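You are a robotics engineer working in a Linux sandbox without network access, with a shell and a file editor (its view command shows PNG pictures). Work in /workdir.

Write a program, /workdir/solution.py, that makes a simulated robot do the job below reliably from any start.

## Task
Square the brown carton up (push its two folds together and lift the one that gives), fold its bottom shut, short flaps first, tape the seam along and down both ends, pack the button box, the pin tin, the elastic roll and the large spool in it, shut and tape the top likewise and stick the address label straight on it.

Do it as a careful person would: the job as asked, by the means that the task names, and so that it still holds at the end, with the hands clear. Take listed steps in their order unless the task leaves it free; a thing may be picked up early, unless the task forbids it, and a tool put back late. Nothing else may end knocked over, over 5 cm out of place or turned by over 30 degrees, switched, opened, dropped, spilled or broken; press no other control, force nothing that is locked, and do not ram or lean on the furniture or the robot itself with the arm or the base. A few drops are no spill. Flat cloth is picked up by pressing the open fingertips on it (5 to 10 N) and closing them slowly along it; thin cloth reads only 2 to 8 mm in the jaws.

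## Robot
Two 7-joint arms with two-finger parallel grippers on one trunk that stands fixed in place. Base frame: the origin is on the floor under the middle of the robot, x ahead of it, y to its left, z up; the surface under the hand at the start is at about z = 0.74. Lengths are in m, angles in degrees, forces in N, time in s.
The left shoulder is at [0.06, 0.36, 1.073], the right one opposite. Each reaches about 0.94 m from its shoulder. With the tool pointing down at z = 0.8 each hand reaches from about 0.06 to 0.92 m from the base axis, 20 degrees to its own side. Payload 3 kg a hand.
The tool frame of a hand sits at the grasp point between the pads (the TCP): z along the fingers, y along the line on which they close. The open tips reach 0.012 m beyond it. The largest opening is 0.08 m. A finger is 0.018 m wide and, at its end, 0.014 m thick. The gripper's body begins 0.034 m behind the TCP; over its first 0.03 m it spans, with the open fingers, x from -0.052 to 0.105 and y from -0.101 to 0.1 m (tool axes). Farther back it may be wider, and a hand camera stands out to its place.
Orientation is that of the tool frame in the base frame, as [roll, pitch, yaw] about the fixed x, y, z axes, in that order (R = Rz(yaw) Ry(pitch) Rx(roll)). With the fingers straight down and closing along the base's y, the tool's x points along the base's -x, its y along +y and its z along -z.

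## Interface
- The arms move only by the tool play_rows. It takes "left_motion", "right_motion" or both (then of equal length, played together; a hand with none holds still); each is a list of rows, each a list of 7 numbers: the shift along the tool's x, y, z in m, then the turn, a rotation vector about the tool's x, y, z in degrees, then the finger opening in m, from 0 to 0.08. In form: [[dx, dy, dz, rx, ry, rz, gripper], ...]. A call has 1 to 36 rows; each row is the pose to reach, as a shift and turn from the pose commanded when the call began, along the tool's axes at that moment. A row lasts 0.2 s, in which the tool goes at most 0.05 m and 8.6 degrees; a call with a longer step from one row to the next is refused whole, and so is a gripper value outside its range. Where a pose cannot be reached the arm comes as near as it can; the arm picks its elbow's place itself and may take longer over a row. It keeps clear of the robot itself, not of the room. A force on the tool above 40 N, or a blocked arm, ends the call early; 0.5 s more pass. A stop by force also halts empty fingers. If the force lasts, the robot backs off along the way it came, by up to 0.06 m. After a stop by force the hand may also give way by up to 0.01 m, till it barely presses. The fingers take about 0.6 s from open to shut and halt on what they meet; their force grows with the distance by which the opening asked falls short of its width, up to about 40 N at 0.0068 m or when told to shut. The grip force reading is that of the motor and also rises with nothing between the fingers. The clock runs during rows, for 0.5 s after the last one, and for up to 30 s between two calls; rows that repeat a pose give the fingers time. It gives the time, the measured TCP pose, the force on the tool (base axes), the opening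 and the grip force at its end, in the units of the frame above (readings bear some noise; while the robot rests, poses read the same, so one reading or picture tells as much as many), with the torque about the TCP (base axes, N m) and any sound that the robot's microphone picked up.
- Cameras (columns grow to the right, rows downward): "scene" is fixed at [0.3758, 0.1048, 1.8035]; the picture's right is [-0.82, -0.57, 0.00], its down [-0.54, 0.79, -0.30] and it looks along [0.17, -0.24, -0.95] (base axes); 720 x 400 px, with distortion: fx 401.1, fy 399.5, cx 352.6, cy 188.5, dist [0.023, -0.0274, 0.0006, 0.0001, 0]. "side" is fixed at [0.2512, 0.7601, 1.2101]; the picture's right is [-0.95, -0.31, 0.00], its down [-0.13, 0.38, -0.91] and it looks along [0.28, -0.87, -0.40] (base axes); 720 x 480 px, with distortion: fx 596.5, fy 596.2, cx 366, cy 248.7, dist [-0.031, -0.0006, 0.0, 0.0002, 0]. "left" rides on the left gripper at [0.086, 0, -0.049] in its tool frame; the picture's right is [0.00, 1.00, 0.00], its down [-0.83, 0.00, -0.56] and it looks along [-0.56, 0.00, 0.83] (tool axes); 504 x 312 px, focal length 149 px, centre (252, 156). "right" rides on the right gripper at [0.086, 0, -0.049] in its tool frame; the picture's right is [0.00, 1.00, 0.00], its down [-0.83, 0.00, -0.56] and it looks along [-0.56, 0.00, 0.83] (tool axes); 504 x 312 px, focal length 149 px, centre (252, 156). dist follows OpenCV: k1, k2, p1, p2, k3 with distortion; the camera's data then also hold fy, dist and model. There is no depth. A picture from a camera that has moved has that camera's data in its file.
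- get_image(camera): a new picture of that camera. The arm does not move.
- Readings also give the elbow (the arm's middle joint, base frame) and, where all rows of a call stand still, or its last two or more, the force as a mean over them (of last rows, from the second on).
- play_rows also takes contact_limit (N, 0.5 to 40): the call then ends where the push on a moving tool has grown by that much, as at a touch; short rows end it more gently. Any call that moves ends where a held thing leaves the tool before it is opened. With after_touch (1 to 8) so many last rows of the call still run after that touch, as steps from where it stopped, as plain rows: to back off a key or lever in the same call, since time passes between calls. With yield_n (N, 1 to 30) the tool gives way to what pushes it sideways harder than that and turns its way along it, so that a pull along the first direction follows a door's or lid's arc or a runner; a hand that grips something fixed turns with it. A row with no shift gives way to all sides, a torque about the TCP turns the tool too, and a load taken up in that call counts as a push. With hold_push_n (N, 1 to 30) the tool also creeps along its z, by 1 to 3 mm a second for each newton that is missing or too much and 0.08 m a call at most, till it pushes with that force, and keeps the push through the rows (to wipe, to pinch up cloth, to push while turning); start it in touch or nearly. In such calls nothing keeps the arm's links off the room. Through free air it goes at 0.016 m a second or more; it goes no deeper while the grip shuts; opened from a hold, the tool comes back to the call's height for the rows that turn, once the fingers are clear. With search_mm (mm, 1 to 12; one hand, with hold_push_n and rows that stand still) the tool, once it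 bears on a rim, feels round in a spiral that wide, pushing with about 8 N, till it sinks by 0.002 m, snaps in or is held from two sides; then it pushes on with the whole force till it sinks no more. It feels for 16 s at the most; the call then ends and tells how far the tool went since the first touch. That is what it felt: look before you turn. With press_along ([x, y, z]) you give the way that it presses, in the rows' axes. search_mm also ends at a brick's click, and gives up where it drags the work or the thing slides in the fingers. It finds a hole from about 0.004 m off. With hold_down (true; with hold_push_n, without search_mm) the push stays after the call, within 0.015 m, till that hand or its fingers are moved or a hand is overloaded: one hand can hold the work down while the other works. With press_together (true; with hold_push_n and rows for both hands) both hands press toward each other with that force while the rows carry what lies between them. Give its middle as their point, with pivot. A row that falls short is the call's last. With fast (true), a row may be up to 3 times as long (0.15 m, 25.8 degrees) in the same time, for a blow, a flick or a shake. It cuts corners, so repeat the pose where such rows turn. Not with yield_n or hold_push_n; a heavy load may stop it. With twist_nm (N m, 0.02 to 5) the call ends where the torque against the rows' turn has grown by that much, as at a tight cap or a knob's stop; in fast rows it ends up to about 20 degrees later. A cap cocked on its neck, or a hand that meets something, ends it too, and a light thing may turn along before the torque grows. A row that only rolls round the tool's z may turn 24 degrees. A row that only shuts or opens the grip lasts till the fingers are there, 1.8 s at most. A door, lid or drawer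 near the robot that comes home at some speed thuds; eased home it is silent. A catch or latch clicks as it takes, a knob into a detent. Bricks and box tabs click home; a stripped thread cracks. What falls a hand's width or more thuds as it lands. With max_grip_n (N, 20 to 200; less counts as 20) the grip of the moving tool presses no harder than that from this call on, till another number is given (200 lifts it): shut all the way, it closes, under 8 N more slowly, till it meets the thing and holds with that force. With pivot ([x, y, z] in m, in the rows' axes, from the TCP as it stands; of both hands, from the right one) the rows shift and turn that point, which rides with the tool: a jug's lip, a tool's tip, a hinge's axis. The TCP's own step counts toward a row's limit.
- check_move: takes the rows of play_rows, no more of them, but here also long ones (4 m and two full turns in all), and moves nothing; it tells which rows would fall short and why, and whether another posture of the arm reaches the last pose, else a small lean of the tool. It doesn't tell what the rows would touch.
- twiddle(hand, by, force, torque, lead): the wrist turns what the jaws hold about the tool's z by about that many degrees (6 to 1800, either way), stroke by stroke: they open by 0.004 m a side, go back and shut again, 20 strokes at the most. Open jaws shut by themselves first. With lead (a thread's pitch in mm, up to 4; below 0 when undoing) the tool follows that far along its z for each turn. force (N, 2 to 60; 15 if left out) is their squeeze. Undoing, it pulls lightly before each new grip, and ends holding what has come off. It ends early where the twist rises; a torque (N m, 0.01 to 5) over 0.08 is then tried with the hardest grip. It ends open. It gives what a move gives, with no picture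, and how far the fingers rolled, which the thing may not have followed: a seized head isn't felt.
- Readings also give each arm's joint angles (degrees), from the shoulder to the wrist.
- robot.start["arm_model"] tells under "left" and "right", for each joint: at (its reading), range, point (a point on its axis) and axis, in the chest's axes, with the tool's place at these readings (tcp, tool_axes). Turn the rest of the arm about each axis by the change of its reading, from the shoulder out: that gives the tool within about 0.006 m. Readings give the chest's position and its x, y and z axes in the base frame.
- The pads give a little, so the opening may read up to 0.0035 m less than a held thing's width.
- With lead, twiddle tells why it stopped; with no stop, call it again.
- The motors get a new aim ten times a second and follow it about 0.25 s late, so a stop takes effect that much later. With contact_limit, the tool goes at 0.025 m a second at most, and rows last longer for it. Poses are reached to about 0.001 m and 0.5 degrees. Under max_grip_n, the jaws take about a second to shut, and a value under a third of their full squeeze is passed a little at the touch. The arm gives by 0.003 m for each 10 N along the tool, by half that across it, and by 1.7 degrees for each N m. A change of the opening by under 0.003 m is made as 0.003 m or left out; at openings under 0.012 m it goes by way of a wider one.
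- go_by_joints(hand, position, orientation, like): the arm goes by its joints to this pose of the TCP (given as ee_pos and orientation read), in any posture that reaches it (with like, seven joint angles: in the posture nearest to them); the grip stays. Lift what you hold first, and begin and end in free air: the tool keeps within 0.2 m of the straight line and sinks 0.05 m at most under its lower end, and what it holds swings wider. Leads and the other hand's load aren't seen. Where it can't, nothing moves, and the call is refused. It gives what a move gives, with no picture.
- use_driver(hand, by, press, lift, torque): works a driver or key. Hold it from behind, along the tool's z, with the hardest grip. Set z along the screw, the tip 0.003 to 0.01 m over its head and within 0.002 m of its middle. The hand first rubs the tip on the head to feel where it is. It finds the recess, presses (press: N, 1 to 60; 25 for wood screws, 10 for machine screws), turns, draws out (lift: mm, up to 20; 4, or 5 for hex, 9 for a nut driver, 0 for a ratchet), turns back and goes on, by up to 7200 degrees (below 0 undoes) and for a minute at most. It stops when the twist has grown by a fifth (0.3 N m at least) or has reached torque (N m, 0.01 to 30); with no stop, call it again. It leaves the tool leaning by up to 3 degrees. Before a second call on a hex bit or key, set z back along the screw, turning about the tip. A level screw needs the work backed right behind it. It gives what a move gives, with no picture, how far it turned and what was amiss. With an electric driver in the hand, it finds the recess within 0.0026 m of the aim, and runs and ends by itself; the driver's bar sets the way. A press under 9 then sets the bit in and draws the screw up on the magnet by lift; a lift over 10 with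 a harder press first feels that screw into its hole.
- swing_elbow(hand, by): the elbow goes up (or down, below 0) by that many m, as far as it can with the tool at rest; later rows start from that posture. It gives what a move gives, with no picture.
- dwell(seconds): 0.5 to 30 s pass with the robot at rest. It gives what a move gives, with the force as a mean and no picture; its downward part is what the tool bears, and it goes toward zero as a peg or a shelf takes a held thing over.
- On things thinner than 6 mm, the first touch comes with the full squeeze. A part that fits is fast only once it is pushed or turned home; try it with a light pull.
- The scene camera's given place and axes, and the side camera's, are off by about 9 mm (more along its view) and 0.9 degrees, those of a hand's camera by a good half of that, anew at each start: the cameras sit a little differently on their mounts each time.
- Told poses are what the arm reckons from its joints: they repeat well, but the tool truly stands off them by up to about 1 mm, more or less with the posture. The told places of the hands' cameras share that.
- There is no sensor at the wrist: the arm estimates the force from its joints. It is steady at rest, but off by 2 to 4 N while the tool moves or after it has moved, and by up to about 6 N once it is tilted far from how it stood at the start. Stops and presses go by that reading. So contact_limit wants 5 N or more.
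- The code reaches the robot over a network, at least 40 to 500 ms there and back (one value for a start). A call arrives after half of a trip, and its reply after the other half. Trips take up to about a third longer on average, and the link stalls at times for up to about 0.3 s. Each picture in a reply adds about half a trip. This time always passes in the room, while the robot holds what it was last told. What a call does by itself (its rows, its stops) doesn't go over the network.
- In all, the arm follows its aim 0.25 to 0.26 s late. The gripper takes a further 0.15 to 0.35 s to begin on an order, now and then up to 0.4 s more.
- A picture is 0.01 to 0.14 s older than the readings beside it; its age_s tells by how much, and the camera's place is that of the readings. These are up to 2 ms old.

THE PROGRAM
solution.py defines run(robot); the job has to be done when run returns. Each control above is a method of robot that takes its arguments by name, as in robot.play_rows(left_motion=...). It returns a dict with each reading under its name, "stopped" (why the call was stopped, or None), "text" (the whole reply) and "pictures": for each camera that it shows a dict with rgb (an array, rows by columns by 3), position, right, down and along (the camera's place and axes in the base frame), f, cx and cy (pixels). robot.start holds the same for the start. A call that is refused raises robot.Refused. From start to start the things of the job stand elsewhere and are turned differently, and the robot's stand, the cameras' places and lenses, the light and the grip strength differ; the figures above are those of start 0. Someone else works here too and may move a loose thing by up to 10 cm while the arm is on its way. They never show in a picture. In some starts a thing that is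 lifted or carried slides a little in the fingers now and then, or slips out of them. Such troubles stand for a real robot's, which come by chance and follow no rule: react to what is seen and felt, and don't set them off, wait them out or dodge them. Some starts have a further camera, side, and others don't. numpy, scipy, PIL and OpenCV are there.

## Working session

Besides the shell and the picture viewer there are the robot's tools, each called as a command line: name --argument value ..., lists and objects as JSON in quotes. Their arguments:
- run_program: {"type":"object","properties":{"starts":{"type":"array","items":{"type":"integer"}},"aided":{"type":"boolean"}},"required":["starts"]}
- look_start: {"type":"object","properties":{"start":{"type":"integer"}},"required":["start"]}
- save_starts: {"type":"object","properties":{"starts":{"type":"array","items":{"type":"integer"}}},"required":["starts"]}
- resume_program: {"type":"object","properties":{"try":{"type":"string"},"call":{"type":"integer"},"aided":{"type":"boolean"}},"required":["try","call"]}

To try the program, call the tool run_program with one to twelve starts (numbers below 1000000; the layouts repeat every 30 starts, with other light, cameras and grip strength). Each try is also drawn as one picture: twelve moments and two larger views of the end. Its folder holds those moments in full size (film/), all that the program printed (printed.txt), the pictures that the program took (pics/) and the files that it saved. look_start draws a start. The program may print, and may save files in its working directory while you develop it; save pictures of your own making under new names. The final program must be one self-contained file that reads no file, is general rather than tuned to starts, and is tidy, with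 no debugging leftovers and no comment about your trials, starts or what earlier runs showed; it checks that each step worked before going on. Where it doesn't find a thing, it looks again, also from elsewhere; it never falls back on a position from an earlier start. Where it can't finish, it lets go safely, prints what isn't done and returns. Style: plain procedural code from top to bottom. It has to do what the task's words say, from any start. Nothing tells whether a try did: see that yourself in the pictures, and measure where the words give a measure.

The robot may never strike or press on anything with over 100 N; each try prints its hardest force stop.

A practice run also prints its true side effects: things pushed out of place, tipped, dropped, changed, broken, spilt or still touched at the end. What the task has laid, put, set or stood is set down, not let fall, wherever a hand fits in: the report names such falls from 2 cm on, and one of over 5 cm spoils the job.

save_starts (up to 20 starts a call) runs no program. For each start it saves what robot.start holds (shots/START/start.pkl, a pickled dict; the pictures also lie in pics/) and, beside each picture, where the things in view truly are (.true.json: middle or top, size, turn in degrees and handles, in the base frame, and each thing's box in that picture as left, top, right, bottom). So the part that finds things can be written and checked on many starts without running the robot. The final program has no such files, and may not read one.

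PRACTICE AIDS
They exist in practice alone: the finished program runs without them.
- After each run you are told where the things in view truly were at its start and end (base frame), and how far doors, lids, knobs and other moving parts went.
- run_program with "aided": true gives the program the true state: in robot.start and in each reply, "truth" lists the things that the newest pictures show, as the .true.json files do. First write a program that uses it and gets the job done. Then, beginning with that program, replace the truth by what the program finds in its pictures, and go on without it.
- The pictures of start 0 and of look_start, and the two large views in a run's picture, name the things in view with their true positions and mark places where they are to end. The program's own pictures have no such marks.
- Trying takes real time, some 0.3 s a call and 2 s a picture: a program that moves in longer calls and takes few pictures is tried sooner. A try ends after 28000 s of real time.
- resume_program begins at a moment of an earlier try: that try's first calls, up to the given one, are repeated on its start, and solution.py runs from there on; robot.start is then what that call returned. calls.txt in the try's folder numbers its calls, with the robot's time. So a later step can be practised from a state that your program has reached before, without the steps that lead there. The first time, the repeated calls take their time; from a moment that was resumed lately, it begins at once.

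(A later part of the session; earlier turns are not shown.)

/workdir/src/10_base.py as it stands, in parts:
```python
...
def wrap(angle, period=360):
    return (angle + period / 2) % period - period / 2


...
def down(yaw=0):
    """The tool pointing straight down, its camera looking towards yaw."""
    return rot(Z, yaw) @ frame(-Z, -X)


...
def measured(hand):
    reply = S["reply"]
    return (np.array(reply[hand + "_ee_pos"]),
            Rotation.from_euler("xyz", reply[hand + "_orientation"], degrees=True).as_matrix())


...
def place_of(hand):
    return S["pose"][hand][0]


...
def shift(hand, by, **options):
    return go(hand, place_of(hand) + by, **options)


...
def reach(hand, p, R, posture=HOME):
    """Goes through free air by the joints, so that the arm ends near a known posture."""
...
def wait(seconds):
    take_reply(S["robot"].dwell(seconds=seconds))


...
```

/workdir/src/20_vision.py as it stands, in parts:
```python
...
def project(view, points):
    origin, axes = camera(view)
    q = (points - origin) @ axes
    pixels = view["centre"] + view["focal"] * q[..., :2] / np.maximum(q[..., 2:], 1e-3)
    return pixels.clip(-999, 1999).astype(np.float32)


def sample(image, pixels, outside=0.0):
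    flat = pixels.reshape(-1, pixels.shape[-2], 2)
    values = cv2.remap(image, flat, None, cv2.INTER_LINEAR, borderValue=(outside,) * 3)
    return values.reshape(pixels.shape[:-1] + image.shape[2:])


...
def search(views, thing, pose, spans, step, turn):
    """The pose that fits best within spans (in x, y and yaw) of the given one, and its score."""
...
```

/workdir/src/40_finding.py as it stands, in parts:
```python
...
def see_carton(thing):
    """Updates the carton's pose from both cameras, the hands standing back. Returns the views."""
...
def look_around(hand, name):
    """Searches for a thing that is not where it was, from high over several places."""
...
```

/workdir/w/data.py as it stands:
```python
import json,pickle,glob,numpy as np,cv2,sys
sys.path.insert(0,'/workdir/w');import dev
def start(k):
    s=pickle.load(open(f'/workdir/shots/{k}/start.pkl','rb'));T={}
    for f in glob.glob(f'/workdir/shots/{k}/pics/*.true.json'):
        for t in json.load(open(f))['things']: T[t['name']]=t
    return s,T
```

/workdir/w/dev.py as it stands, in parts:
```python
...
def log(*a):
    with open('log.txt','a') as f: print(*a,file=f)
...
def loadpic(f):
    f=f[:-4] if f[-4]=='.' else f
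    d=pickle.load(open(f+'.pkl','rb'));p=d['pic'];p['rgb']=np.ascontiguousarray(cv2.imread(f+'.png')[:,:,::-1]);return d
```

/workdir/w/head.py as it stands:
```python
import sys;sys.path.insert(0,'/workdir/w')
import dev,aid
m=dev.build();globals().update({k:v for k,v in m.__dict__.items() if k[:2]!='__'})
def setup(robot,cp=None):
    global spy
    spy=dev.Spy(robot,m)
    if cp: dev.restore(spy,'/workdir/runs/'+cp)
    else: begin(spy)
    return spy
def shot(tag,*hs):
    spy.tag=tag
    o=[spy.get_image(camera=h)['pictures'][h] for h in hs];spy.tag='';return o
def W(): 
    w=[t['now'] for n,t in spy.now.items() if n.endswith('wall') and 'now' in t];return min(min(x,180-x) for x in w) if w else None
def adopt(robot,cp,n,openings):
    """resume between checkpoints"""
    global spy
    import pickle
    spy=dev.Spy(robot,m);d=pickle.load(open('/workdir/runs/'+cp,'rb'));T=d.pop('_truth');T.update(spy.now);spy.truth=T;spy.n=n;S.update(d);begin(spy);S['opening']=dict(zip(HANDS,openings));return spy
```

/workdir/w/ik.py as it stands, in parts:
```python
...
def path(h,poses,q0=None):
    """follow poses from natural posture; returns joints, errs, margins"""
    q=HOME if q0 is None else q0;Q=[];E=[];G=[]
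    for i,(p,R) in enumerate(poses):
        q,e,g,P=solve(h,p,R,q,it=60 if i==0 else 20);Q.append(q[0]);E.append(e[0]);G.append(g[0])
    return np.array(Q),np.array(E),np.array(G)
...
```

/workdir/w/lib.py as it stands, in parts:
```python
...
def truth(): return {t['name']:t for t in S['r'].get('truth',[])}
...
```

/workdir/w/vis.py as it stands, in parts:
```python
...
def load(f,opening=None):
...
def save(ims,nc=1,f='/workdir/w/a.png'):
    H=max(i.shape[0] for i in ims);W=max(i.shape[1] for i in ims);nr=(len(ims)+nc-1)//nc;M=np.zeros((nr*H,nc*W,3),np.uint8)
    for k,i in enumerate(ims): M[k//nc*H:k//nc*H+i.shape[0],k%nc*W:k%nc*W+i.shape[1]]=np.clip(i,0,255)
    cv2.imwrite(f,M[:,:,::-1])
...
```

```bash
cd /workdir/runs; f(){ sed -E 's/ j\[[^]]*\]//g; s/ e[0-9.]+ / /g; s/ (B|W|T)[a-z]=[-0-9]+//g; s/; the commanded pose is now the measured one//'; }; grep -E "tape_seam| roll:" 086_start36/log.txt | tail -19 | f | cut -c1-170; echo; grep -B3 -A1 "left the tool" 086_start33/log.txt | f | cut -c1-250;  echo; grep -B2 "left the tool" 086_start37/log.txt | f | cut -c1-250
```

```text
#123 t=255 roll:1115 R[ 0.746 -0.132 1.045] F[ 6 0 -8] w22.6  C[0.509,-0.141,0.861] -159/90 ~gun[0.743,-0.132,1.001]/-162/91
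#124 t=256 roll:1118 R[ 0.744 -0.132 1.046] F[ 6 3 -6] w22.6 !! heard: rip C[0.509,-0.141,0.861] -159/90
#125 t=262 tape_seam:1129 R[ 0.657 -0.164 1.107] F[ 3 0 -4] w22.0 !! heard: rip C[0.509,-0.14,0.861] -159/90 ~gun[0.673,-0.158,1.066]/157/91
#126 t=264 roll:1115 R[ 0.65 -0.166 1.107] F[4 1 2] w22.0  C[0.509,-0.14,0.861] -159/90 ~gun[0.666,-0.16,1.066]/169/90
#127 t=268 tape_seam:1132 R[ 0.54 -0.206 1.11 ] F[3 1 3] w21.9 !! heard: rip, rip, rip C[0.509,-0.139,0.861] -159/90 ~gun[0.564,-0.197,1.074]/23/91
#128 t=272 tape_seam:1134 L[ 0.507 -0.154 0.938] F[6 5 0] w60.0  C[0.509,-0.14,0.861] -159/90
#129 t=273 tape_seam:1136 L[ 0.508 -0.155 0.926] F[ 4 4 26] w60.0  C[0.509,-0.139,0.861] -159/90
#130 t=280 tape_seam:1138 R[ 0.315 -0.29 1.055] F[ 2 2 -1] w22.2 !! heard: rip, rip, rip C[0.508,-0.136,0.861] -159/90 ~gun[0.355,-0.275,1.047]/19/89
#131 t=287 tape_seam:1139 R[ 0.253 -0.312 0.954] F[ 2 0 -5] w21.9  C[0.508,-0.136,0.861] -159/90 ~gun[0.293,-0.299,0.967]/19/90
#132 t=288 roll:1115 R[ 0.26 -0.309 0.963] F[-6 -2 -6] w22.0 !! heard: rip C[0.508,-0.136,0.861] -159/90 ~gun[0.3,-0.295,0.974]/19/90
#133 t=290 roll:1115 R[ 0.26 -0.31 0.95] F[-4 -2 -6] w22.0 !! heard: rip C[0.508,-0.136,0.861] -159/90 ~gun[0.301,-0.296,0.961]/19/90
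#134 t=292 roll:1115 R[ 0.26 -0.309 0.937] F[-3 -1 -3] w22.0  C[0.508,-0.136,0.861] -159/90 ~gun[0.301,-0.295,0.948]/19/90
#135 t=293 roll:1115 R[ 0.26 -0.309 0.925] F[-4 -1 -6] w22.0 !! heard: rip C[0.508,-0.136,0.861] -159/90 ~gun[0.301,-0.295,0.936]/19/90
#136 t=296 tape_seam:1144 R[ 0.335 -0.282 1.024] F[ 1 0 -6] w23.0  C[0.508,-0.136,0.861] -159/90 ~gun[0.371,-0.27,1.003]/18/89
#137 t=298 tape_seam:1144 R[ 0.348 -0.278 1.031] F[ 2 2 -6] w23.0  C[0.508,-0.136,0.861] -159/90 ~gun[0.382,-0.266,1.007]/18/89
#138 t=299 tape_seam:1144 R[ 0.361 -0.273 1.037] F[ 2 1 -6] w23.0  C[0.508,-0.136,0.861] -159/90 ~gun[0.394,-0.262,1.01]/17/89
#139 t=300 tape_seam:1144 R[ 0.375 -0.267 1.043] F[ 0 -1 -3] w22.8  C[0.508,-0.136,0.861] -159/90 ~gun[0.405,-0.257,1.013]/17/89
#140 t=301 tape_seam:1144 R[ 0.389 -0.262 1.048] F[-7 -3 4] w23.2  C[0.508,-0.135,0.861] -159/90 ~gun[0.415,-0.253,1.015]/17/89
#141 t=302 tape_seam:1144 R[ 0.403 -0.256 1.052] F[-5 -3 9] w23.9  C[0.508,-0.134,0.861] -159/90 ~gun[0.425,-0.249,1.016]/16/89

#69 t=149 crease_short_flaps:1030 R[ 0.467 -0.06 0.912] F[ 0 -2 5] w41.8  C[0.432,-0.147,0.862] -89/90
#70 t=150 crease_short_flaps:1031 R[ 0.467 -0.06 0.897] F[ 0 -2 6] w41.8  C[0.432,-0.147,0.861] -89/90
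#71 t=152 crease_short_flaps:1033 R[ 0.468 -0.061 0.897] F[1 1 5] w30.9  C[0.434,-0.148,0.861] -88/90
#72 t=154 crease_short_flaps:1033 R[ 0.467 -0.055 0.897] F[ 0 -1 0] w18.0 !! stopped in row 4 (right hand): the held thing left the tool C[0.435,-0.149,0.861] -87/90
#73 t=156 crease_short_flaps:1034  C[0.435,-0.149,0.861] -87/90
--
#177 t=386 take_gun:1076 R[ 0.567 -0.475 0.769] F[ 0 -1 0] w21.9  C[0.578,-0.141,0.861] -175/90
#178 t=387 take_gun:1080 R[ 0.568 -0.475 0.789] F[ 0 -1 -5] w21.9  C[0.578,-0.141,0.861] -175/90 ~gun[0.595,-0.443,0.789]/26/0
#179 t=389 take_gun:1081 R[ 0.568 -0.476 0.868] F[ 0 -2 -5] w21.9  C[0.578,-0.141,0.861] -175/90 ~gun[0.595,-0.443,0.868]/26/0
#180 t=391 tape_seam:1126 R[ 0.548 -0.455 0.928] F[0 1 0] w0.0 !! heard: thud | stopped in row 4 (right hand): the held thing left the tool C[0.578,-0.141,0.861] -175/90
#181 t=392 look_around:806 R[ 0.548 -0.455 0.999] F[1 0 0] w80.0  C[0.578,-0.141,0.861] -175/90

#280 t=579 raise_long_flap:1197 R[ 0.639 -0.19 0.846] F[-1 -2 -1] w66.0  C[0.604,-0.241,0.793] 2/90
#281 t=581 raise_long_flap:1198 R[ 0.638 -0.19 0.846] F[ 0 -3 0] w39.5  C[0.604,-0.24,0.792] 2/90
#282 t=584 raise_long_flap:1199 R[ 0.638 -0.19 0.879] F[ 0 -1 -1] w12.7 !! stopped in row 15 (right hand): the held thing left the tool C[0.605,-0.239,0.796] 2/91 ~roll[0.607,-0.288,0.758]/-46/1 ~tin[0.549,-0.326,0.758]/-177/1
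```

```bash
cd /workdir/runs; cat s0.txt 2>/dev/null; cat > ../w/cut.py <<'E'
import re,sys,glob,numpy as np
for f in sys.argv[1:]:
    L=open(f+'/log.txt').read().split('\n');i=0
    while i<len(L):
        m=re.match(r'#\d+ t=\d+ tape_seam:(\d+) R',L[i])
        if m and '~gun' in L[i] and re.search(r' 1\.0[78]\d?\s*\] F',L[i]) and 'take_gun' in L[i-1]:
            j=i+1;o=[]
            while j<len(L) and re.match(r'#\d+ t=\d+ (tape_seam|roll)',L[j]): j+=1
            for l in L[i+1:j]:
                if ' R[' not in l: continue
                w=l.split()[2];F=re.search(r'F\[([^]]*)\]',l).group(1).split();h=re.search(r'heard: ([a-z, ]*)',l)
                o.append(('r' if w[0]=='r' else 'T')+F[0]+'/'+F[2]+(''.join({'rip':'.','snap':'S'}.get(x.strip(),'?') for x in h.group(1).split(',')) if h else ''))
            print(f[-2:],' '.join(o[:-2]));i=j
        i+=1
E
python ../w/cut.py 086_start3[2-9] 086_start41; cd ../w; cat > t1.py <<'E'
from vis import *
ims=[]
for f in sorted(glob.glob('/workdir/runs/086_start33/p*.pkl'))[-5:-2]+sorted(glob.glob('/workdir/runs/086_start36/p*trouble.pkl'))+sorted(glob.glob('/workdir/runs/086_start33/p*see_carton.pkl'))[-1:]:
    ims.append(dev.loadpic(f)['pic']['rgb'])
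save(ims,3)
E
python t1.py
```

```text
32 T1/-3 r7/-3. r6/-5. r7/-3 r6/-5. T2/-5. r4/-5 r4/-3 r4/1 T3/1... T1/0.... T2/-4 r2/-4 r-2/-4. r-3/-4 r-6/-4 r-5/-4. r-4/-3 r-4/-4. T1/-5 T0/-5 T0/-6 T-3/-3S
32 T2/-4 r6/-4.S. r6/-5S. r6/-6. T2/-3. r1/-3 r1/-3 r2/-2 r2/-2 r2/3 T2/4... T0/-1... T2/-4 r2/-4 r2/-4 r-2/-4. r-6/-4 r-5/-2. r-5/-2 r-5/-2. T1/-6S.
33 T1/-3 r6/-2 r5/-3 r7/-2 r6/-2 T2/-2 r2/-3 r2/-2 r2/-3 r2/-3 r2/-3 r2/0 r2/4 T1/5 T-1/2 T1/-1 r1/-3 r-2/-3 r-5/-2. r-5/-1. r-6/-1 r-5/-1. T0/-3 T1/-2S
34 T-2/-5 r2/-4. r4/-5 r3/-7. r3/-5 r2/-7. r4/-5 T0/-5. r0/-5 r-1/-4 r0/0 T-1/2... T-2/-2... T-2/-5 r-10/-7. r-8/-4. r-8/-4 r-10/-4. T-2/-6 T-3/-7 T-4/-6S
34 T-2/-7 r1/-5 r2/-5. r3/-5 r0/-8. r4/-6 r1/-7. r3/-6 T-2/-7 r-3/-5 r-3/-5 r-1/-3 r-1/1. T0/2.. T-1/-1.... T-1/-5 r-9/-5. r-10/-4. r-7/-4 r-8/-4. T-2/-7S.
35 T-1/-4 r5/-3. r4/-4. r3/-4. r5/-3 T0/-3 r0/-4 r0/-2 r0/3. T0/4... T-1/0... T0/-3 r-6/-4. r-7/-3. r-6/-4 r-7/-3. T-1/-5 T-1/-4 T-3/-3S
35 T0/-3 r6/-3. r4/-6. r4/-5. T-1/-3 r-1/-4 r-1/-4 r-1/-4 r-1/-4 r0/-1. r0/3 T0/4.. T0/0.... T-1/-4 r-8/-4. r-8/-3. r-5/-4 r-8/-3 r-8/-4. T-1/-4S.S.S.
36 T2/-5 r8/-5. r7/-7. r6/-8 r6/-6. T3/-4. r4/2 T3/3... T2/-1... T2/-5 r-6/-6. r-4/-6. r-3/-3 r-4/-6. T1/-6 T2/-6 T2/-6 T0/-3
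37 T0/-4 r5/-4. r3/-5. r5/-4 r6/-4 r4/-5. r6/-4 T0/-5 r0/-6 r0/-6 r-1/-5 r0/-4 r0/1. T0/5... T-1/0... T-1/-5 r-1/-4 r-5/-4. r-6/-4 r-6/-5. r-7/-4 r-5/-4. T0/-5 T0/-6 T-3/-7S
39 T0/-3 r5/-2. r2/-6. r4/-4 r4/-4 r5/-6. T0/-3. r0/-3 r0/-1 r0/3 T2/5... T0/0... T0/-4 r-7/-4. r-6/-2. r-7/-2 r-5/-2. T-1/-4 T0/-3S
39 T0/-5 r5/-3. r4/-7. r5/-6. T0/-4 r0/-4 r0/-4 r0/-4 r0/0. r0/2 T3/6.. T1/-1.... T0/-3 r-8/-5. r-7/-2. r-7/-3 r-6/-1. T0/-4S.
41 T2/-6 r8/-3. r7/-7. r8/-7. T2/-4 r3/-5 r3/-5 r4/-1. r3/1 T5/2... T4/-1... T2/-6 r-3/-4. r-2/-3. r-4/-6 r-2/-4. r-4/-3 T4/-6 T-1/-7S
41 T2/-7 r8/-4. r9/-6. r6/-5. r9/-6 T2/-7 r4/-5 r3/-4 r2/-4 r2/-4 r2/1. T6/3.. T4/-2.... T2/-6 r-5/-7. r-5/-6. r-5/-2 r-6/-5. T3/-6S.
```

View /workdir/w/a.png

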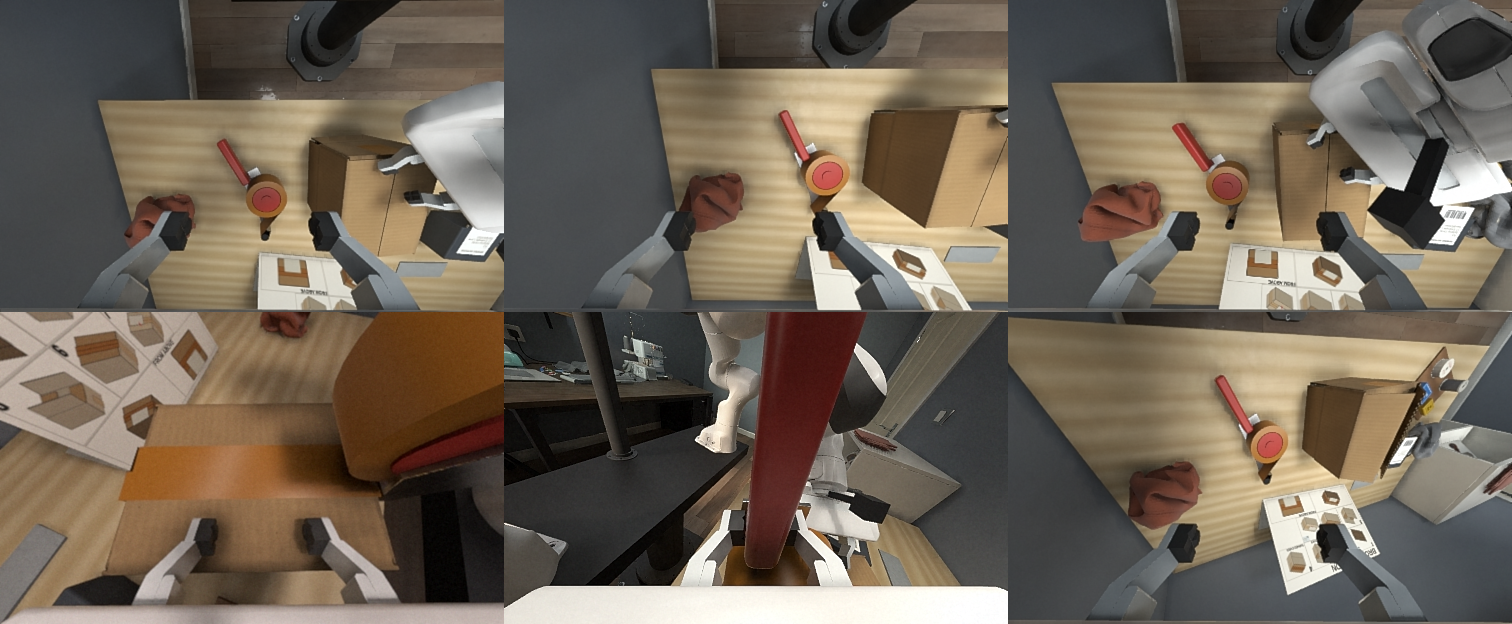

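```bash
cd /workdir/runs; f(){ sed -E 's/ j\[[^]]*\]//g; s/ e[0-9.]+ / /g; s/ (B|W|T)[a-z]=[-0-9]+//g; s/; the commanded pose is now the measured one//; s/ t=[0-9]+//; s/tape_seam/T/'; }; grep -E "tape_seam| roll:" 086_start33/log.txt | sed -n '1,7p;15p' | f | cut -c1-150; echo;  sed -n '/checkpoint 9/,$p' 086_start32/log.txt | grep -E "tape_seam| roll:" | head -5 | f | cut -c1-150; grep "FIT tape gun" 086_start33/log.txt | sed -E 's/ C\[.*//' | cut -c16-100; tail -4 086_start33/log.txt | grep -o "~gun.*"; grep -o "~gun.*" 086_start33/log.txt | tail -1
```

```text
#120 T:1126 R[ 0.496 -0.4 1.08 ] F[ 0 3 -3] w21.7  C[0.573,-0.138,0.861] -175/90 ~gun[0.531,-0.379,1.098]/0/90
#121 T:1127 R[ 0.805 -0.195 1.022] F[ 1 2 -3] w21.7  C[0.573,-0.138,0.861] -175/90 ~gun[0.807,-0.174,0.983]/-177/90
#122 roll:1115 R[ 0.805 -0.195 1.006] F[ 6 3 -2] w21.7  C[0.573,-0.138,0.861] -175/90 ~gun[0.803,-0.174,0.968]/-178/90
#123 roll:1115 R[ 0.806 -0.195 1.024] F[ 5 3 -3] w21.7  C[0.573,-0.138,0.861] -175/90 ~gun[0.803,-0.174,0.985]/-177/90
#124 roll:1118 R[ 0.805 -0.196 1.024] F[ 7 3 -2] w21.7  C[0.573,-0.137,0.861] -175/90
#125 roll:1115 R[ 0.804 -0.196 1.046] F[ 6 3 -2] w21.7  C[0.573,-0.137,0.862] -175/90 ~gun[0.802,-0.175,1.007]/-177/90
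#126 T:1129 R[ 0.712 -0.201 1.108] F[ 2 3 -2] w21.7  C[0.573,-0.137,0.861] -175/90 ~gun[0.728,-0.179,1.073]/47/90
#134 T:1132 R[ 0.588 -0.21 1.104] F[1 4 5] w21.7  C[0.573,-0.137,0.861] -175/90 ~gun[0.611,-0.188,1.074]/7/91

#357 T:1126 R[ 0.542 -0.399 1.08 ] F[ 2 0 -4] w21.8  C[0.628,-0.137,0.792] -6/90 ~gun[0.579,-0.4,1.097]/0/90
#358 T:1127 R[ 0.843 -0.232 0.953] F[ 2 -2 -4] w21.8  C[0.628,-0.137,0.792] -6/90 ~gun[0.845,-0.232,0.912]/172/90
#359 roll:1115 R[ 0.844 -0.232 0.939] F[ 6 -2 -4] w22.5 !! heard: rip, snap, rip C[0.628,-0.137,0.792] -6/90 ~gun[0.843,-0.233,0.897]/173/90
#360 roll:1115 R[ 0.844 -0.232 0.957] F[ 6 -2 -5] w22.7 !! heard: snap, rip C[0.628,-0.137,0.792] -6/90 ~gun[0.843,-0.233,0.915]/173/90
#361 roll:1115 R[ 0.844 -0.232 0.98 ] F[ 6 -2 -6] w22.7 !! heard: rip C[0.628,-0.137,0.792] -6/90 ~gun[0.843,-0.233,0.937]/173/90
 find [ 0.59  -0.443 26.289] s=0.43 err=-1.1,-3.5,0.3°
 still_there [ 0.593 -0.442 26.143] s=0.47 err=1.8,0.9,0.1°
 still_there [ 0.594 -0.441 25.864] s=0.66 err=3.2,1.7,-0.1°
 still_there [ 0.596 -0.442 26.549] s=0.48 err=0.7,1.2,0.5°
 still_there [ 0.598 -0.441 26.184] s=0.64 err=3.0,1.9,0.2°
 find [  0.79   -0.758 187.237] s=-0.04 err=194.7,-314.8,-18.8°
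 find [ 0.612 -0.431 30.067] s=0.31 err=17.0,12.2,4.1°
~gun[0.595,-0.443,0.868]/26/0
```

```bash
cd /workdir/runs; f(){ sed -E 's/ j\[[^]]*\]//g; s/ e[0-9.]+ / /g; s/ (B|W|T)[a-z]=[-0-9]+//g; s/; the commanded pose is now the measured one//; s/ t=([0-9]+)/ \1/; s/ C\[[^]]*\] [-0-9/]+//; s/stopped in row/row/; s/ \((left|right) hand\)//; s/the force on the tool changed by as much as was asked/contact/; s/ F\[[^]]*\]//'; }; sed -n '/checkpoint 6/,/checkpoint 7/p' 086_start39/log.txt | grep -E "let_into|take_item:[0-9]+ .*~|left the|FIT.*find|~" | grep -v "still_there" | f | cut -c1-175 | head -60; echo; sed -n '/checkpoint 6/,/checkpoint 7/p' 086_start32/log.txt | grep -A9 "left the" | f | cut -c1-175
```

```text
#204 432 take_item:1244 R[0.597 0.082 0.795] w41.4 !! row 4: the held thing left the tool ~box[0.596,0.1,0.76]/-87/0
   FIT button box find [  0.596   0.098 273.301] s=0.67 err=0.1,-2.2,0.3°
#218 453 take_item:1244 R[0.597 0.079 0.794] w46.7  ~box[0.596,0.099,0.78]/-87/0
#219 455 let_into_carton:1259 R[0.597 0.078 0.908] w24.3 !! row 6: the held thing left the tool ~box[0.579,0.02,0.769]/-90/26
   FIT button box find [   0.579    0.019 -270.029] s=0.78 err=0.0,-1.1,-0.0°
   FIT button box find [ 0.579  0.021 92.288] s=0.73 err=0.4,0.8,2.3°
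#243 496 take_item:1241 R[0.581 0.031 0.776] w51.7  ~box[0.581,0.019,0.772]/-92/33 ~tin[0.62,0.001,0.758]/-89/0
#244 498 take_item:1244 R[0.58 0.03 0.794] w51.7  ~box[0.58,0.018,0.789]/-92/32
#245 504 let_into_carton:1259 R[ 0.628 -0.266 0.91 ] w51.7  ~box[0.639,-0.266,0.905]/-1/24
#246 506 let_into_carton:1261 R[ 0.64 -0.27 0.836] w51.7  ~box[0.651,-0.27,0.832]/-1/24
#247 509 let_into_carton:1262 R[ 0.641 -0.27 0.812] w51.7 !! row 10: contact; the commanded pose now lies on the row's line, as far along as the tool got ~box[0.652,-0.27,0.80
#248 510 let_into_carton:1266 R[ 0.641 -0.27 0.812] w53.6  ~box[0.65,-0.26,0.759]/-6/0
#249 514 let_into_carton:1267 R[ 0.628 -0.068 0.955] w53.6 
   FIT pin tin find [  0.62   -0.    -88.466] s=0.72 err=0.1,-1.3,0.5°
#264 539 take_item:1240 R[0.619 0.018 0.77 ] w63.8  ~spool[0.688,-0.005,0.776]/-88/0
#266 543 take_item:1244 R[0.619 0.018 0.79 ] w44.5  ~tin[0.62,0.0,0.778]/-89/0
#267 549 let_into_carton:1259 R[ 0.588 -0.037 0.904] w44.5  ~tin[0.591,-0.018,0.893]/79/5
#268 554 let_into_carton:1259 R[ 0.569 -0.269 0.903] w44.5  ~tin[0.551,-0.268,0.892]/179/8
#269 556 let_into_carton:1261 R[ 0.556 -0.272 0.833] w44.5  ~tin[0.538,-0.271,0.821]/180/8
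#270 558 let_into_carton:1262 R[ 0.556 -0.272 0.81 ] w44.5 !! row 10: contact; the commanded pose now lies on the row's line, as far along as the tool got ~tin[0.538,-0.271,0.
#271 560 let_into_carton:1266 R[ 0.556 -0.272 0.81 ] w50.5  ~tin[0.538,-0.27,0.757]/180/0
#272 564 let_into_carton:1267 R[ 0.569 -0.069 0.955] w50.5 
#281 578 take_item:1244 R[0.685 0.102 0.795] w52.8  ~roll[0.685,0.102,0.781]/-90/0
#282 580 let_into_carton:1259 R[0.685 0.101 0.894] w41.0 !! row 5: the held thing left the tool ~roll[0.683,0.102,0.76]/-89/0
   FIT elastic roll find [ 0.684  0.1   89.692] s=0.79 err=0.6,-1.7,-1.3°
#296 599 take_item:1244 R[0.684 0.103 0.794] w52.8  ~roll[0.684,0.102,0.78]/-89/0
#297 604 let_into_carton:1259 R[ 0.599 -0.244 0.909] w52.8  ~roll[0.598,-0.244,0.895]/-133/0
#298 606 let_into_carton:1261 R[ 0.599 -0.237 0.834] w52.8  ~roll[0.598,-0.238,0.821]/-133/0
#299 609 let_into_carton:1262 R[ 0.599 -0.237 0.809] w52.8 !! row 10: contact; the commanded pose now lies on the row's line, as far along as the tool got ~roll[0.598,-0.237,0
#300 611 let_into_carton:1266 R[ 0.599 -0.237 0.809] w60.0  ~roll[0.595,-0.229,0.769]/-119/36
#301 614 let_into_carton:1267 R[ 0.6 -0.042 0.953] w60.0 
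#310 628 take_item:1244 R[ 0.689 -0.005 0.826] w38.8  ~spool[0.689,-0.005,0.796]/-88/0
#311 632 let_into_carton:1259 R[ 0.599 -0.28 0.94 ] w38.8  ~spool[0.599,-0.279,0.91]/-88/0
#312 634 let_into_carton:1261 R[ 0.599 -0.287 0.834] w38.8  ~spool[0.599,-0.287,0.804]/-88/0
#313 636 let_into_carton:1262 R[ 0.6 -0.287 0.827] w38.8 !! row 5: contact; the commanded pose now lies on the row's line, as far along as the tool got ~box[0.648,-0.259,0.762
#314 638 let_into_carton:1266 R[ 0.6 -0.287 0.827] w46.0  ~box[0.651,-0.259,0.759]/-6/0 ~spool[0.589,-0.301,0.766]/-85/85 ~tin[0.532,-0.266,0.757]/-175/0
#315 641 let_into_carton:1267 R[ 0.598 -0.08 0.954] w46.0 

#209 453 take_item:1244 L[0.705 0.223 0.79 ] w37.6 !! row 4: the held thing left the tool
#210 455 look_around:806 L[0.706 0.223 1. ] w80.0 
#211 458 look_around:808 L[0.59 0.224 1.06 ] w80.0 
#213 460 look_around:808 L[0.66 0.363 1.06 ] w80.0 
   FIT pin tin find [ 0.983 -0.02  44.331] s=0.41 err=279.2,-226.4,-42.7°
#215 464 look_around:808 L[0.631 0.104 1.06 ] w80.0 
   FIT pin tin find [   0.703    0.207 -273.639] s=0.60 err=-1.0,1.1,-0.6°
#217 469 reach:215 L[0.704 0.225 0.905] w80.0 
#218 470 close_in:833 L[0.704 0.225 0.905] w80.0 
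   FIT pin tin still_there [ 0.704  0.21  87.168] s=0.77 err=-0.2,3.9,0.2°
--
#254 539 let_into_carton:1259 L[0.602 0.072 0.941] w30.2 !! heard: thud | row 12: the held thing left the tool ~spool[0.655,0.125,0.772]/114/83
#255 541 look_around:806 L[0.602 0.072 1. ] w80.0  ~spool[0.656,0.125,0.768]/117/90
#256 543 look_around:808 L[0.59 0.071 1.06 ] w80.0 
#258 545 look_around:808 L[0.66 0.211 1.06 ] w80.0 
   FIT large spool find [   0.597   -0.155 -109.375] s=0.53 err=-58.9,-279.6,-46.4°
#260 547 rest:734 L[0.561 0.172 1.079] w80.0 
#261 549 reach:215 L[0.561 0.172 1.08 ] w80.0 
   FIT carton spot_carton [ 0.602 -0.169 -0.039] s=0.56 err=1.3,1.3,1.0°
=== checkpoint 7 263
```

```bash
cd /workdir/runs; for k in 32 39 37 34 35 41; do echo -n "$k: "; sed -n '/checkpoint 6/,/checkpoint 7/p' 086_start$k/log.txt | grep -E "take_item:(1241|1244)" | sed -E 's/.*take_item:124([14]) [LR]\[[^ ]* +[^ ]+ +([0-9.]+) *\] F\[[^]]*\] w([0-9.]+).*(left the)?.*/\1:\3/' | tr '\n' ' '; echo; done; grep -l "left the tool" */log.txt | while read f; do echo -n "$(dirname $f | sed 's/_start/s/'):"; grep "left the tool" $f | awk '{print $3}' | sed 's/:.*//' | tr '\n' ','; echo -n " "; done; echo; head -c 600 086_start39/calls.txt; grep -n "^20[2-4] " 086_start39/calls.txt | cut -c1-300
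```

```text
32: 1:47.5 4:47.5 1:43.5 4:37.6 1:43.5 4:43.5 1:52.7 4:52.7 1:38.9 4:38.9 
39: 1:46.7 4:41.4 1:46.7 4:46.7 1:51.7 4:51.7 1:44.5 4:44.5 1:52.8 4:52.8 1:52.8 4:52.8 #309 t=626 take_item:1241 R[ 0.688 -0.005 0.806] F[ 0 -2 2] w38.8 j[ 28 50 2 83 -2 47 -15] e1.21  C[0.6,-0.184,0.792] 0/90 Bf=90 Bl=90 Br=90 Tf=-89 Wr=89 #310 t=628 take_item:1244 R[ 0.689 -0.005 0.826] F[ 0 -1 1] w38.8 j[ 28 48 2 83 -2 49 -15] e1.22  C[0.6,-0.184,0.792] 0/90 Bf=90 Bl=90 Br=90 Tf=-89 Wr=89 ~spool[0.689,-0.005,0.796]/-88/0 
37: 1:46.7 4:46.7 #228 t=463 take_item:1241 R[ 0.599 -0.038 0.77 ] F[ 0 -1 0] w43.5 j[-89 -83 107 102 86 72 88] e1.09  C[0.606,-0.235,0.792] 1/90 Bf=90 Bl=90 Br=90 Tf=-88 Wl=89 Wr=89 #229 t=464 take_item:1244 R[ 0.598 -0.038 0.79 ] F[ 0 -1 -1] w43.5 j[-89 -81 105 103 85 73 88] e1.10  C[0.606,-0.235,0.792] 1/90 Bf=90 Bl=90 Br=90 Tf=-88 Wl=89 Wr=89 ~tin[0.596,-0.052,0.777]/-95/0 1:53.0 4:53.0 #257 t=526 take_item:1241 R[ 0.686 -0.053 0.806] F[ 1 1 -1] w39.0 j[ 26 46 0 91 0 43 -19] e1.23  C[0.606,-0.235,0.792] 1/90 Bf=90 Bl=90 Br=90 Tf=-88 Wr=89 #258 t=527 take_item:1244 R[ 0.686 -0.053 0.826] F[ 2 -1 -1] w39.0 j[ 26 44 0 91 0 45 -19] e1.25  C[0.606,-0.235,0.792] 1/90 Bf=90 Bl=90 Br=90 Tf=-88 Wr=89 ~spool[0.684,-0.053,0.796]/-90/0 
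34: 1:46.8 4:46.8 1:43.3 4:43.3 1:53.0 4:53.0 1:39.0 4:39.0 
35: 1:46.5 4:46.5 1:43.4 4:43.4 1:53.2 4:53.2 1:39.2 4:39.2 
41: 1:46.5 4:46.5 1:43.4 4:43.4 1:52.8 4:52.8 1:38.9 4:38.9 
055s0:crease_short_flaps, 056s0:crease_short_flaps, 060s0:pack, 061s0:pack, 066s0:crease_short_flaps, 068s0:crease_short_flaps, 070s0:tape_seam, 080s17:crease_short_flaps,crease_short_flaps, 081s1:crease_short_flaps,crease_short_flaps, 084s0:crease_short_flaps,crease_short_flaps, 084s1:crease_short_flaps, 084s20:crease_short_flaps, 084s21:crease_short_flaps,crease_short_flaps,crease_short_flaps, 084s28:crease_short_flaps,crease_short_flaps, 084s7:crease_short_flaps,crease_short_flaps, 086s32:crease_short_flaps,crease_short_flaps,take_item,let_into_carton,crease_short_flaps, 086s33:crease_short_flaps,tape_seam, 086s34:crease_short_flaps,crease_short_flaps,crease_short_flaps, 086s35:crease_short_flaps, 086s36:crease_short_flaps, 086s37:raise_long_flap, 086s39:crease_short_flaps,take_item,let_into_carton,let_into_carton, 086s41:crease_short_flaps,crease_short_flaps,crease_short_flaps,crease_short_flaps, 
1 2.8 s play_rows
2 2.8 s get_image
3 3.1 s get_image
4 5.6 s play_rows
5 5.7 s get_image
6 5.9 s get_image
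7 8.2 s play_rows
8 8.3 s get_image
9 8.5 s get_image
10 19.0 s play_rows
11 19.1 s get_image
12 19.3 s get_image
13 23.2 s play_rows
14 23.3 s get_image
15 23.5 s get_image
16 30.9 s play_rows
17 32.2 s go_by_joints
18 35.5 s go_by_joints
19 36.3 s play_rows
20 36.4 s get_image
21 38.2 s play_rows
22 38.3 s get_image
23 39.2 s play_rows
24 41.0 s play_rows
25 42.4 s play_rows
26 45.1 s play_rows
27 46.3 s play_rows
28 49.7 s play_rows
29 50.8 s go_by_joints
30 52.3 s go_by_joints
31 52.202:202 428.1 s play_rows
203:203 431.0 s play_rows
204:204 432.4 s play_rows
```

```bash
cd /workdir; cat > w/slip.py <<'E'
from head import *
import head
def go_on(robot):
    spy=setup(robot);h='left';out=[]
    reach('right',vec(0.4,-0.45,1.1),down(0))
    def T(n): return spy.truth[n]
    def rel(n):
        p,R=measured(h);t=T(n);return np.r_[(np.array(t['centre'])-p)@R*1e3,t['tilt']].round().astype(int)
    def carry(n,depth,force_n,dest=None):
        size,height,_,_=PACKING[n];t=T(n)
        if t['tilt'] not in(0,180) or t['centre'][2]<0.7: return
        c=np.array(t['centre']);yaw=wrap(t['yaw']+45,180)-45 if n in ITEMS[:2] else -45
        p=at(c,c[2]+height/2-depth);R=down(yaw)
        reach(h,p+0.13*Z,R);go(h,p+0.04*Z,R,size+0.02)
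        if go(h,p,R,step=0.01,hold=1,may_stop=True): shift(h,0.1*Z);return
        go(h,opening=0.0,hold=6,max_grip_n=force_n);r0=rel(n);o=f'{n.split()[-1]} d{depth*1e3:.0f} f{force_n}';q=p if dest is None else at(dest,p[2]-0.008)
        for i,(w,st) in enumerate(((p+0.02*Z,0.006),(p+0.135*Z,0.025),(p+vec(-0.08,-0.15,0.135),0.025),(q+0.135*Z,0.025),(q+0.03*Z,0.025))):
            stopped=go(h,w,R,step=st,may_stop=True);r=rel(n)
            if stopped:
                wait(1);o+=f' LOST@{i} {T(n)["tilt"]} z{T(n)["centre"][2]}';S[n]=at(place_of(h),0);go(h,at(place_of(h),1.0),opening=0.08)
                for back,aside in((0.1,0),(0.03,0.14),(0.06,-0.12)):
                    go(h,vec(0.62-back,S[n][1]+aside,1.06),rot(Y,18)@down(0),may_stop=True);shot('fall',h)
                break
            if abs(r-r0).max()>2: o+=f' slid@{i}{(r-r0).tolist()}';r0=r
        else:
            shift(h,-0.032*Z,step=0.003,contact_limit=7,may_stop=True);go(h,opening=size+0.02,hold=4);shift(h,0.12*Z)
        dev.log('RES',o)
    go(h,vec(0.5,0.2,1.05),down(0));b=np.array(T('notions board')['centre'])
    carry('large spool',0.022,20,vec(b[0]-0.08,b[1]+0.22,0) if b[1]<0.2 else vec(0.47,0.06,0))
    for rep in range(4):
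        for n in ITEMS:
            depth={'large spool':0.022,'pin tin':0.006}.get(n,0.01)
            try: carry(n,depth,(20,40)[rep%2])
            except Trouble as e: dev.log('RES trouble',str(e)[:60]);go(h,at(place_of(h),1.0),opening=0.08,may_stop=True)
E
cat > solution.py <<'E'
import sys;sys.path.insert(0,'/workdir/w')
import slip
def run(robot): slip.go_on(robot)
E
```

```text
(no output)
```

run_program --starts '[32,33,39]' --aided true

```text
start 32: the program ran to its end; ended at 390 s after 216 calls; force stops 0; side effects: np thread was dropped, not set down; large spool was let fall 8 cm into its place; picture: runs/087_start32/film.png
truly, at the start (base frame, m): brown carton middle [0.66, -0.128, 0.742], turned -76.0 degrees; button box middle [0.71, 0.101, 0.76], turned 95.0 degrees; brown carton inside top [0.617, -0.139, 0.813], turned -76.0 degrees; pin tin middle [0.706, 0.205, 0.758], turned 87.0 degrees; elastic roll middle [0.622, 0.098, 0.76], turned 92.0 degrees; large spool middle [0.618, 0.202, 0.776], turned 92.0 degrees; address label middle [0.836, 0.106, 0.815], turned -79.0 degrees; brown carton front bottom flap middle [0.577, -0.149, 0.742], turned to 0.0 degrees (shut 90.0, open 0.0); brown carton back bottom flap middle [0.609, -0.285, 0.751], turned to 0.0 degrees (shut 90.0, open 0.0); brown carton left bottom flap middle [0.573, -0.118, 0.748], turned to 0.0 degrees (shut 90.0, open 0.0); brown carton left wall middle [0.653, -0.099, 0.748], turned to 2.0 degrees (shut 90.0, open 0.0); brown carton back wall middle [0.693, -0.264, 0.751], turned to 178.0 degrees (shut 90.0, open 0.0); notions board middle [0.664, 0.151, 0.744], turned 92.0 degrees; brown carton left top flap middle [0.734, -0.08, 0.748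], turned to 0.0 degrees (shut 90.0, open 0.0); brown carton front top flap middle [0.744, -0.108, 0.742], turned to 0.0 degrees (shut 90.0, open 0.0); brown carton back top flap middle [0.777, -0.244, 0.751], turned to 0.0 degrees (shut 90.0, open 0.0)
truly, at the end (base frame, m): brown carton middle [0.66, -0.128, 0.742], turned -76.0 degrees; button box middle [0.707, 0.109, 0.76], turned 97.0 degrees; brown carton inside top [0.617, -0.139, 0.813], turned -76.0 degrees; pin tin middle [0.705, 0.205, 0.758], turned 87.0 degrees; elastic roll middle [0.625, 0.1, 0.76], turned 90.0 degrees; large spool middle [0.524, 0.332, 0.768], turned 80.0 degrees; address label middle [0.836, 0.106, 0.815], turned -79.0 degrees; notions board middle [0.664, 0.151, 0.744], turned 92.0 degrees; grey cardigan middle [0.845, 0.359, 0.768], its own corners (two of the hem, then the upper outer ends) [[0.853, 0.433, 0.743], [0.915, 0.28, 0.743], [0.844, 0.305, 0.745], [0.788, 0.361, 0.742]], the middle of its top edge [0.902, 0.387, 0.742], 16% lying open; label feeder middle [0.862, 0.11, 0.777], turned -79.0 degrees; brown carton back bottom flap middle [0.609, -0.285, 0.751], turned to 0.0 degrees (shut 90.0, open 0.0)
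truly, parts that move: brown carton front bottom flap turns from 90 (shut) to 0 (open) degrees: 0 at the start, 0 to 0 on the way, 0 at the end; brown carton back bottom flap turns from 90 (shut) to 0 (open) degrees: 0 at the start, 0 to 0 on the way, 0 at the end; brown carton left bottom flap turns from 90 (shut) to 0 (open) degrees: 0 at the start, 0 to 0 on the way, 0 at the end; brown carton left wall turns from 90 (shut) to 0 (open) degrees: 2 at the start, 2 to 2 on the way, 2 at the end; brown carton back wall turns from 90 (shut) to 0 (open) degrees: 178 at the start, 178 to 178 on the way, 178 at the end; brown carton left top flap turns from 90 (shut) to 0 (open) degrees: 0 at the start, 0 to 0 on the way, 0 at the end; brown carton front top flap turns from 90 (shut) to 0 (open) degrees: 0 at the start, 0 to 0 on the way, 0 at the end; brown carton back top flap turns from 90 (shut) to 0 (open) degrees: 0 at the start, 0 to 0 on the way, 0 at the end

start 33: the program ran to its end; ended at 397 s after 207 calls; force stops 0; side effects: np buttons broken; picture: runs/087_start33/film.png
truly, at the start (base frame, m): brown carton middle [0.576, -0.046, 0.742], turned -81.0 degrees; button box middle [0.533, 0.181, 0.76], turned 63.0 degrees; brown carton inside top [0.532, -0.052, 0.813], turned -81.0 degrees; pin tin middle [0.586, 0.271, 0.758], turned 55.0 degrees; elastic roll middle [0.458, 0.226, 0.76], turned 60.0 degrees; large spool middle [0.51, 0.315, 0.776], turned 60.0 degrees; address label middle [0.735, 0.158, 0.815], turned -95.0 degrees; notions board middle [0.522, 0.248, 0.744], turned 60.0 degrees; brown carton back wall middle [0.597, -0.184, 0.751], turned to 178.0 degrees (shut 90.0, open 0.0); brown carton back top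 flap middle [0.682, -0.171, 0.751], turned to 0.0 degrees (shut 90.0, open 0.0); brown carton back bottom flap middle [0.512, -0.197, 0.751], turned to 0.0 degrees (shut 90.0, open 0.0); brown carton left wall middle [0.571, -0.016, 0.748], turned to 2.0 degrees (shut 90.0, open 0.0); brown carton left bottom flap middle [0.49, -0.028, 0.748], turned to 0.0 degrees (shut 90.0, open 0.0); brown carton front top flap middle [0.661, -0.032, 0.742], turned to 0.0 degrees (shut 90.0, open 0.0); brown carton left top flap middle [0.653, -0.003, 0.748], turned to 0.0 degrees (shut 90.0, open 0.0); brown carton front bottom flap middle [0.49, -0.059, 0.742], turned to 0.0 degrees (shut 90.0, open 0.0)
truly, at the end (base frame, m): brown carton middle [0.576, -0.046, 0.742], turned -81.0 degrees; button box middle [0.534, 0.182, 0.76], turned 63.0 degrees; brown carton inside top [0.532, -0.052, 0.813], turned -81.0 degrees; pin tin middle [0.59, 0.269, 0.758], turned 55.0 degrees; elastic roll middle [0.457, 0.226, 0.76], turned 59.0 degrees; large spool middle [0.47, 0.057, 0.768], turned 59.0 degrees; address label middle [0.735, 0.158, 0.815], turned -95.0 degrees; brown carton left bottom flap middle [0.49, -0.028, 0.748], turned to 0.0 degrees (shut 90.0, open 0.0); brown carton left wall middle [0.571, -0.016, 0.748], turned to 2.0 degrees (shut 90.0, open 0.0); brown carton front bottom flap middle [0.49, -0.059, 0.742], turned to 0.0 degrees (shut 90.0, open 0.0); brown carton left top flap middle [0.653, -0.003, 0.748], turned to 0.0 degrees (shut 90.0, open 0.0); notions board middle [0.522, 0.248, 0.744], turned 60.0 degrees; brown carton front top flap middle [0.661, -0.032, 0.742], turned to 0.0 degrees (shut 90.0, open 0.0); brown carton back bottom flap middle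 [0.512, -0.197, 0.751], turned to 0.0 degrees (shut 90.0, open 0.0); brown carton back wall middle [0.597, -0.184, 0.751], turned to 178.0 degrees (shut 90.0, open 0.0); label feeder middle [0.76, 0.156, 0.777], turned -95.0 degrees
truly, parts that move: brown carton back wall turns from 90 (shut) to 0 (open) degrees: 178 at the start, 178 to 178 on the way, 178 at the end; brown carton back top flap turns from 90 (shut) to 0 (open) degrees: 0 at the start, 0 to 0 on the way, 0 at the end; brown carton back bottom flap turns from 90 (shut) to 0 (open) degrees: 0 at the start, 0 to 0 on the way, 0 at the end; brown carton left wall turns from 90 (shut) to 0 (open) degrees: 2 at the start, 2 to 2 on the way, 2 at the end; brown carton left bottom flap turns from 90 (shut) to 0 (open) degrees: 0 at the start, 0 to 0 on the way, 0 at the end; brown carton front top flap turns from 90 (shut) to 0 (open) degrees: 0 at the start, 0 to 0 on the way, 0 at the end; brown carton left top flap turns from 90 (shut) to 0 (open) degrees: 0 at the start, 0 to 0 on the way, 0 at the end; brown carton front bottom flap turns from 90 (shut) to 0 (open) degrees: 0 at the start, 0 to 0 on the way, 0 at the end

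start 39: the program ran to its end; ended at 392 s after 210 calls; force stops 0; side effects: none; picture: runs/087_start39/film.png
truly, at the start (base frame, m): brown carton middle [0.658, -0.248, 0.742], turned -107.0 degrees; button box middle [0.596, 0.102, 0.76], turned -87.0 degrees; brown carton inside top [0.615, -0.235, 0.813], turned -107.0 degrees; pin tin middle [0.596, -0.002, 0.758], turned -95.0 degrees; elastic roll middle [0.684, 0.102, 0.76], turned -90.0 degrees; large spool middle [0.684, -0.002, 0.776], turned -90.0 degrees; address label middle [0.833, 0.016, 0.815], turned -76.0 degrees; grey cardigan middle [0.845, 0.259, 0.768], its own corners (two of the hem, then the upper outer ends) [[0.853, 0.333, 0.743], [0.915, 0.18, 0.743], [0.844, 0.204, 0.745], [0.788, 0.261, 0.742]], the middle of its top edge [0.903, 0.286, 0.742], 16% lying open; notions board middle [0.64, 0.05, 0.744], turned -90.0 degrees; brown carton back bottom flap middle [0.534, -0.357, 0.751], turned to 0.0 degrees (shut 90.0, open 0.0); brown carton right bottom flap middle [0.529, -0.387, 0.744], turned to -0.0 degrees (shut 90.0, open 0.0); brown carton back wall middle [0.617, -0.382, 0.751], turned to 178.0 degrees (shut 90.0, open 0.0); label feeder middle [0.858, 0.022, 0.777], turned -76.0 degrees; brown carton front bottom flap middle [0.575, -0.223, 0.742], turned to 0.0 degrees (shut 90.0, open 0.0); brown carton left bottom flap middle [0.588, -0.195, 0.748], turned to 0.0 degrees (shut 90.0, open 0.0); brown carton back top flap middle [0.699, -0.407, 0.751], turned to 0.0 degrees (shut 90.0, open 0.0)
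truly, at the end (base frame, m): brown carton middle [0.658, -0.248, 0.742], turned -107.0 degrees; button box middle [0.596, 0.102, 0.76], turned -87.0 degrees; brown carton inside top [0.615, -0.235, 0.813], turned -107.0 degrees; pin tin middle [0.6, -0.004, 0.758], turned -95.0 degrees; elastic roll middle [0.687, 0.108, 0.76], turned -90.0 degrees; large spool middle [0.558, 0.27, 0.768], turned -90.0 degrees; address label middle [0.833, 0.016, 0.815], turned -76.0 degrees; notions board middle [0.64, 0.05, 0.744], turned -90.0 degrees; grey cardigan middle [0.845, 0.259, 0.768], its own corners (two of the hem, then the upper outer ends) [[0.853, 0.333, 0.743], [0.915, 0.18, 0.743], [0.844, 0.204, 0.745], [0.788, 0.261, 0.742]], the middle of its top edge [0.903, 0.286, 0.742], 16% lying open; brown carton right bottom flap middle [0.529, -0.387, 0.744], turned to -0.0 degrees (shut 90.0, open 0.0); brown carton back bottom flap middle [0.534, -0.357, 0.751], turned to 0.0 degrees (shut 90.0, open 0.0); label feeder middle [0.858, 0.022, 0.777], turned -76.0 degrees; brown carton back wall middle [0.617, -0.382, 0.751], turned to 178.0 degrees (shut 90.0, open 0.0)
truly, parts that move: brown carton back bottom flap turns from 90 (shut) to 0 (open) degrees: 0 at the start, 0 to 0 on the way, 0 at the end; brown carton right bottom flap turns from 90 (shut) to 0 (open) degrees: -0 at the start, -0 to -0 on the way, -0 at the end; brown carton back wall turns from 90 (shut) to 0 (open) degrees: 178 at the start, 178 to 178 on the way, 178 at the end; brown carton front bottom flap turns from 90 (shut) to 0 (open) degrees: 0 at the start, 0 to 0 on the way, 0 at the end; brown carton left bottom flap turns from 90 (shut) to 0 (open) degrees: 0 at the start, 0 to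 0 on the way, 0 at the end; brown carton back top flap turns from 90 (shut) to 0 (open) degrees: 0 at the start, 0 to 0 on the way, 0 at the end; brown carton left wall turns from 90 (shut) to 0 (open) degrees: 2 at the start, 2 to 2 on the way, 2 at the end; brown carton left top flap turns from 90 (shut) to 0 (open) degrees: 0 at the start, 0 to 0 on the way, 0 at the end
```

```bash
cd /workdir/runs; for k in 32 33 39; do grep RES 087_start$k/log.txt | cut -c5- | tr '\n' ';'; echo; done
```

```text
spool d22 f20;box d10 f20 slid@0[0, -1, -1, 4];tin d6 f20;roll d10 f20;spool d22 f20;box d10 f40 slid@0[0, 0, 1, 4];tin d6 f40;roll d10 f40;spool d22 f40 LOST@2 0 z0.768;box d10 f20 slid@0[0, 1, 0, 4];tin d6 f20;roll d10 f20;spool d22 f20;box d10 f40 slid@0[0, -1, 0, 4];tin d6 f40;roll d10 f40 LOST@4 0 z0.76;spool d22 f40 LOST@1 0 z0.768;
spool d22 f20;box d10 f20;tin d6 f20;roll d10 f20;spool d22 f20;box d10 f40;tin d6 f40;roll d10 f40;spool d22 f40;box d10 f20;tin d6 f20;roll d10 f20;spool d22 f20;box d10 f40;tin d6 f40 slid@2[-1, 0, 3, 0];roll d10 f40;spool d22 f40;
spool d22 f20;box d10 f20;tin d6 f20;roll d10 f20 LOST@3 0 z0.76;spool d22 f20;box d10 f40;tin d6 f40;roll d10 f40;spool d22 f40;box d10 f20;tin d6 f20;roll d10 f20;spool d22 f20;box d10 f40;tin d6 f40;roll d10 f40;spool d22 f40;
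```

```bash
cd /workdir/w; cat > t1.py <<'E'
from vis import *
v=load('/workdir/runs/086_start36/p*r_trouble.pkl');ims=[cv2.resize(v['rgb'][170:300,170:340]**0.7*5.3,None,fx=3,fy=3,interpolation=cv2.INTER_CUBIC)]
for f in sorted(glob.glob('/workdir/runs/086_start32/p25*look_around.pkl')):
    v=load(f);o=vec(0.656,0.125,0.768);u=project(v,o[None])[0].astype(int);c=lambda im:cv2.resize(im[u[1]-32:u[1]+33,u[0]-42:u[0]+43],None,fx=6,fy=6,interpolation=cv2.INTER_CUBIC)
    ims+=[c(v['rgb']**0.8*3.2)];print(sample(v['tone'],project(v,o+np.array([[0,0,0.017]]))).round(2))
save(ims,3)
E
python t1.py
```

```text
[[-0.5  -0.12 -0.25]]
[[-0.22 -0.13 -0.26]]
```

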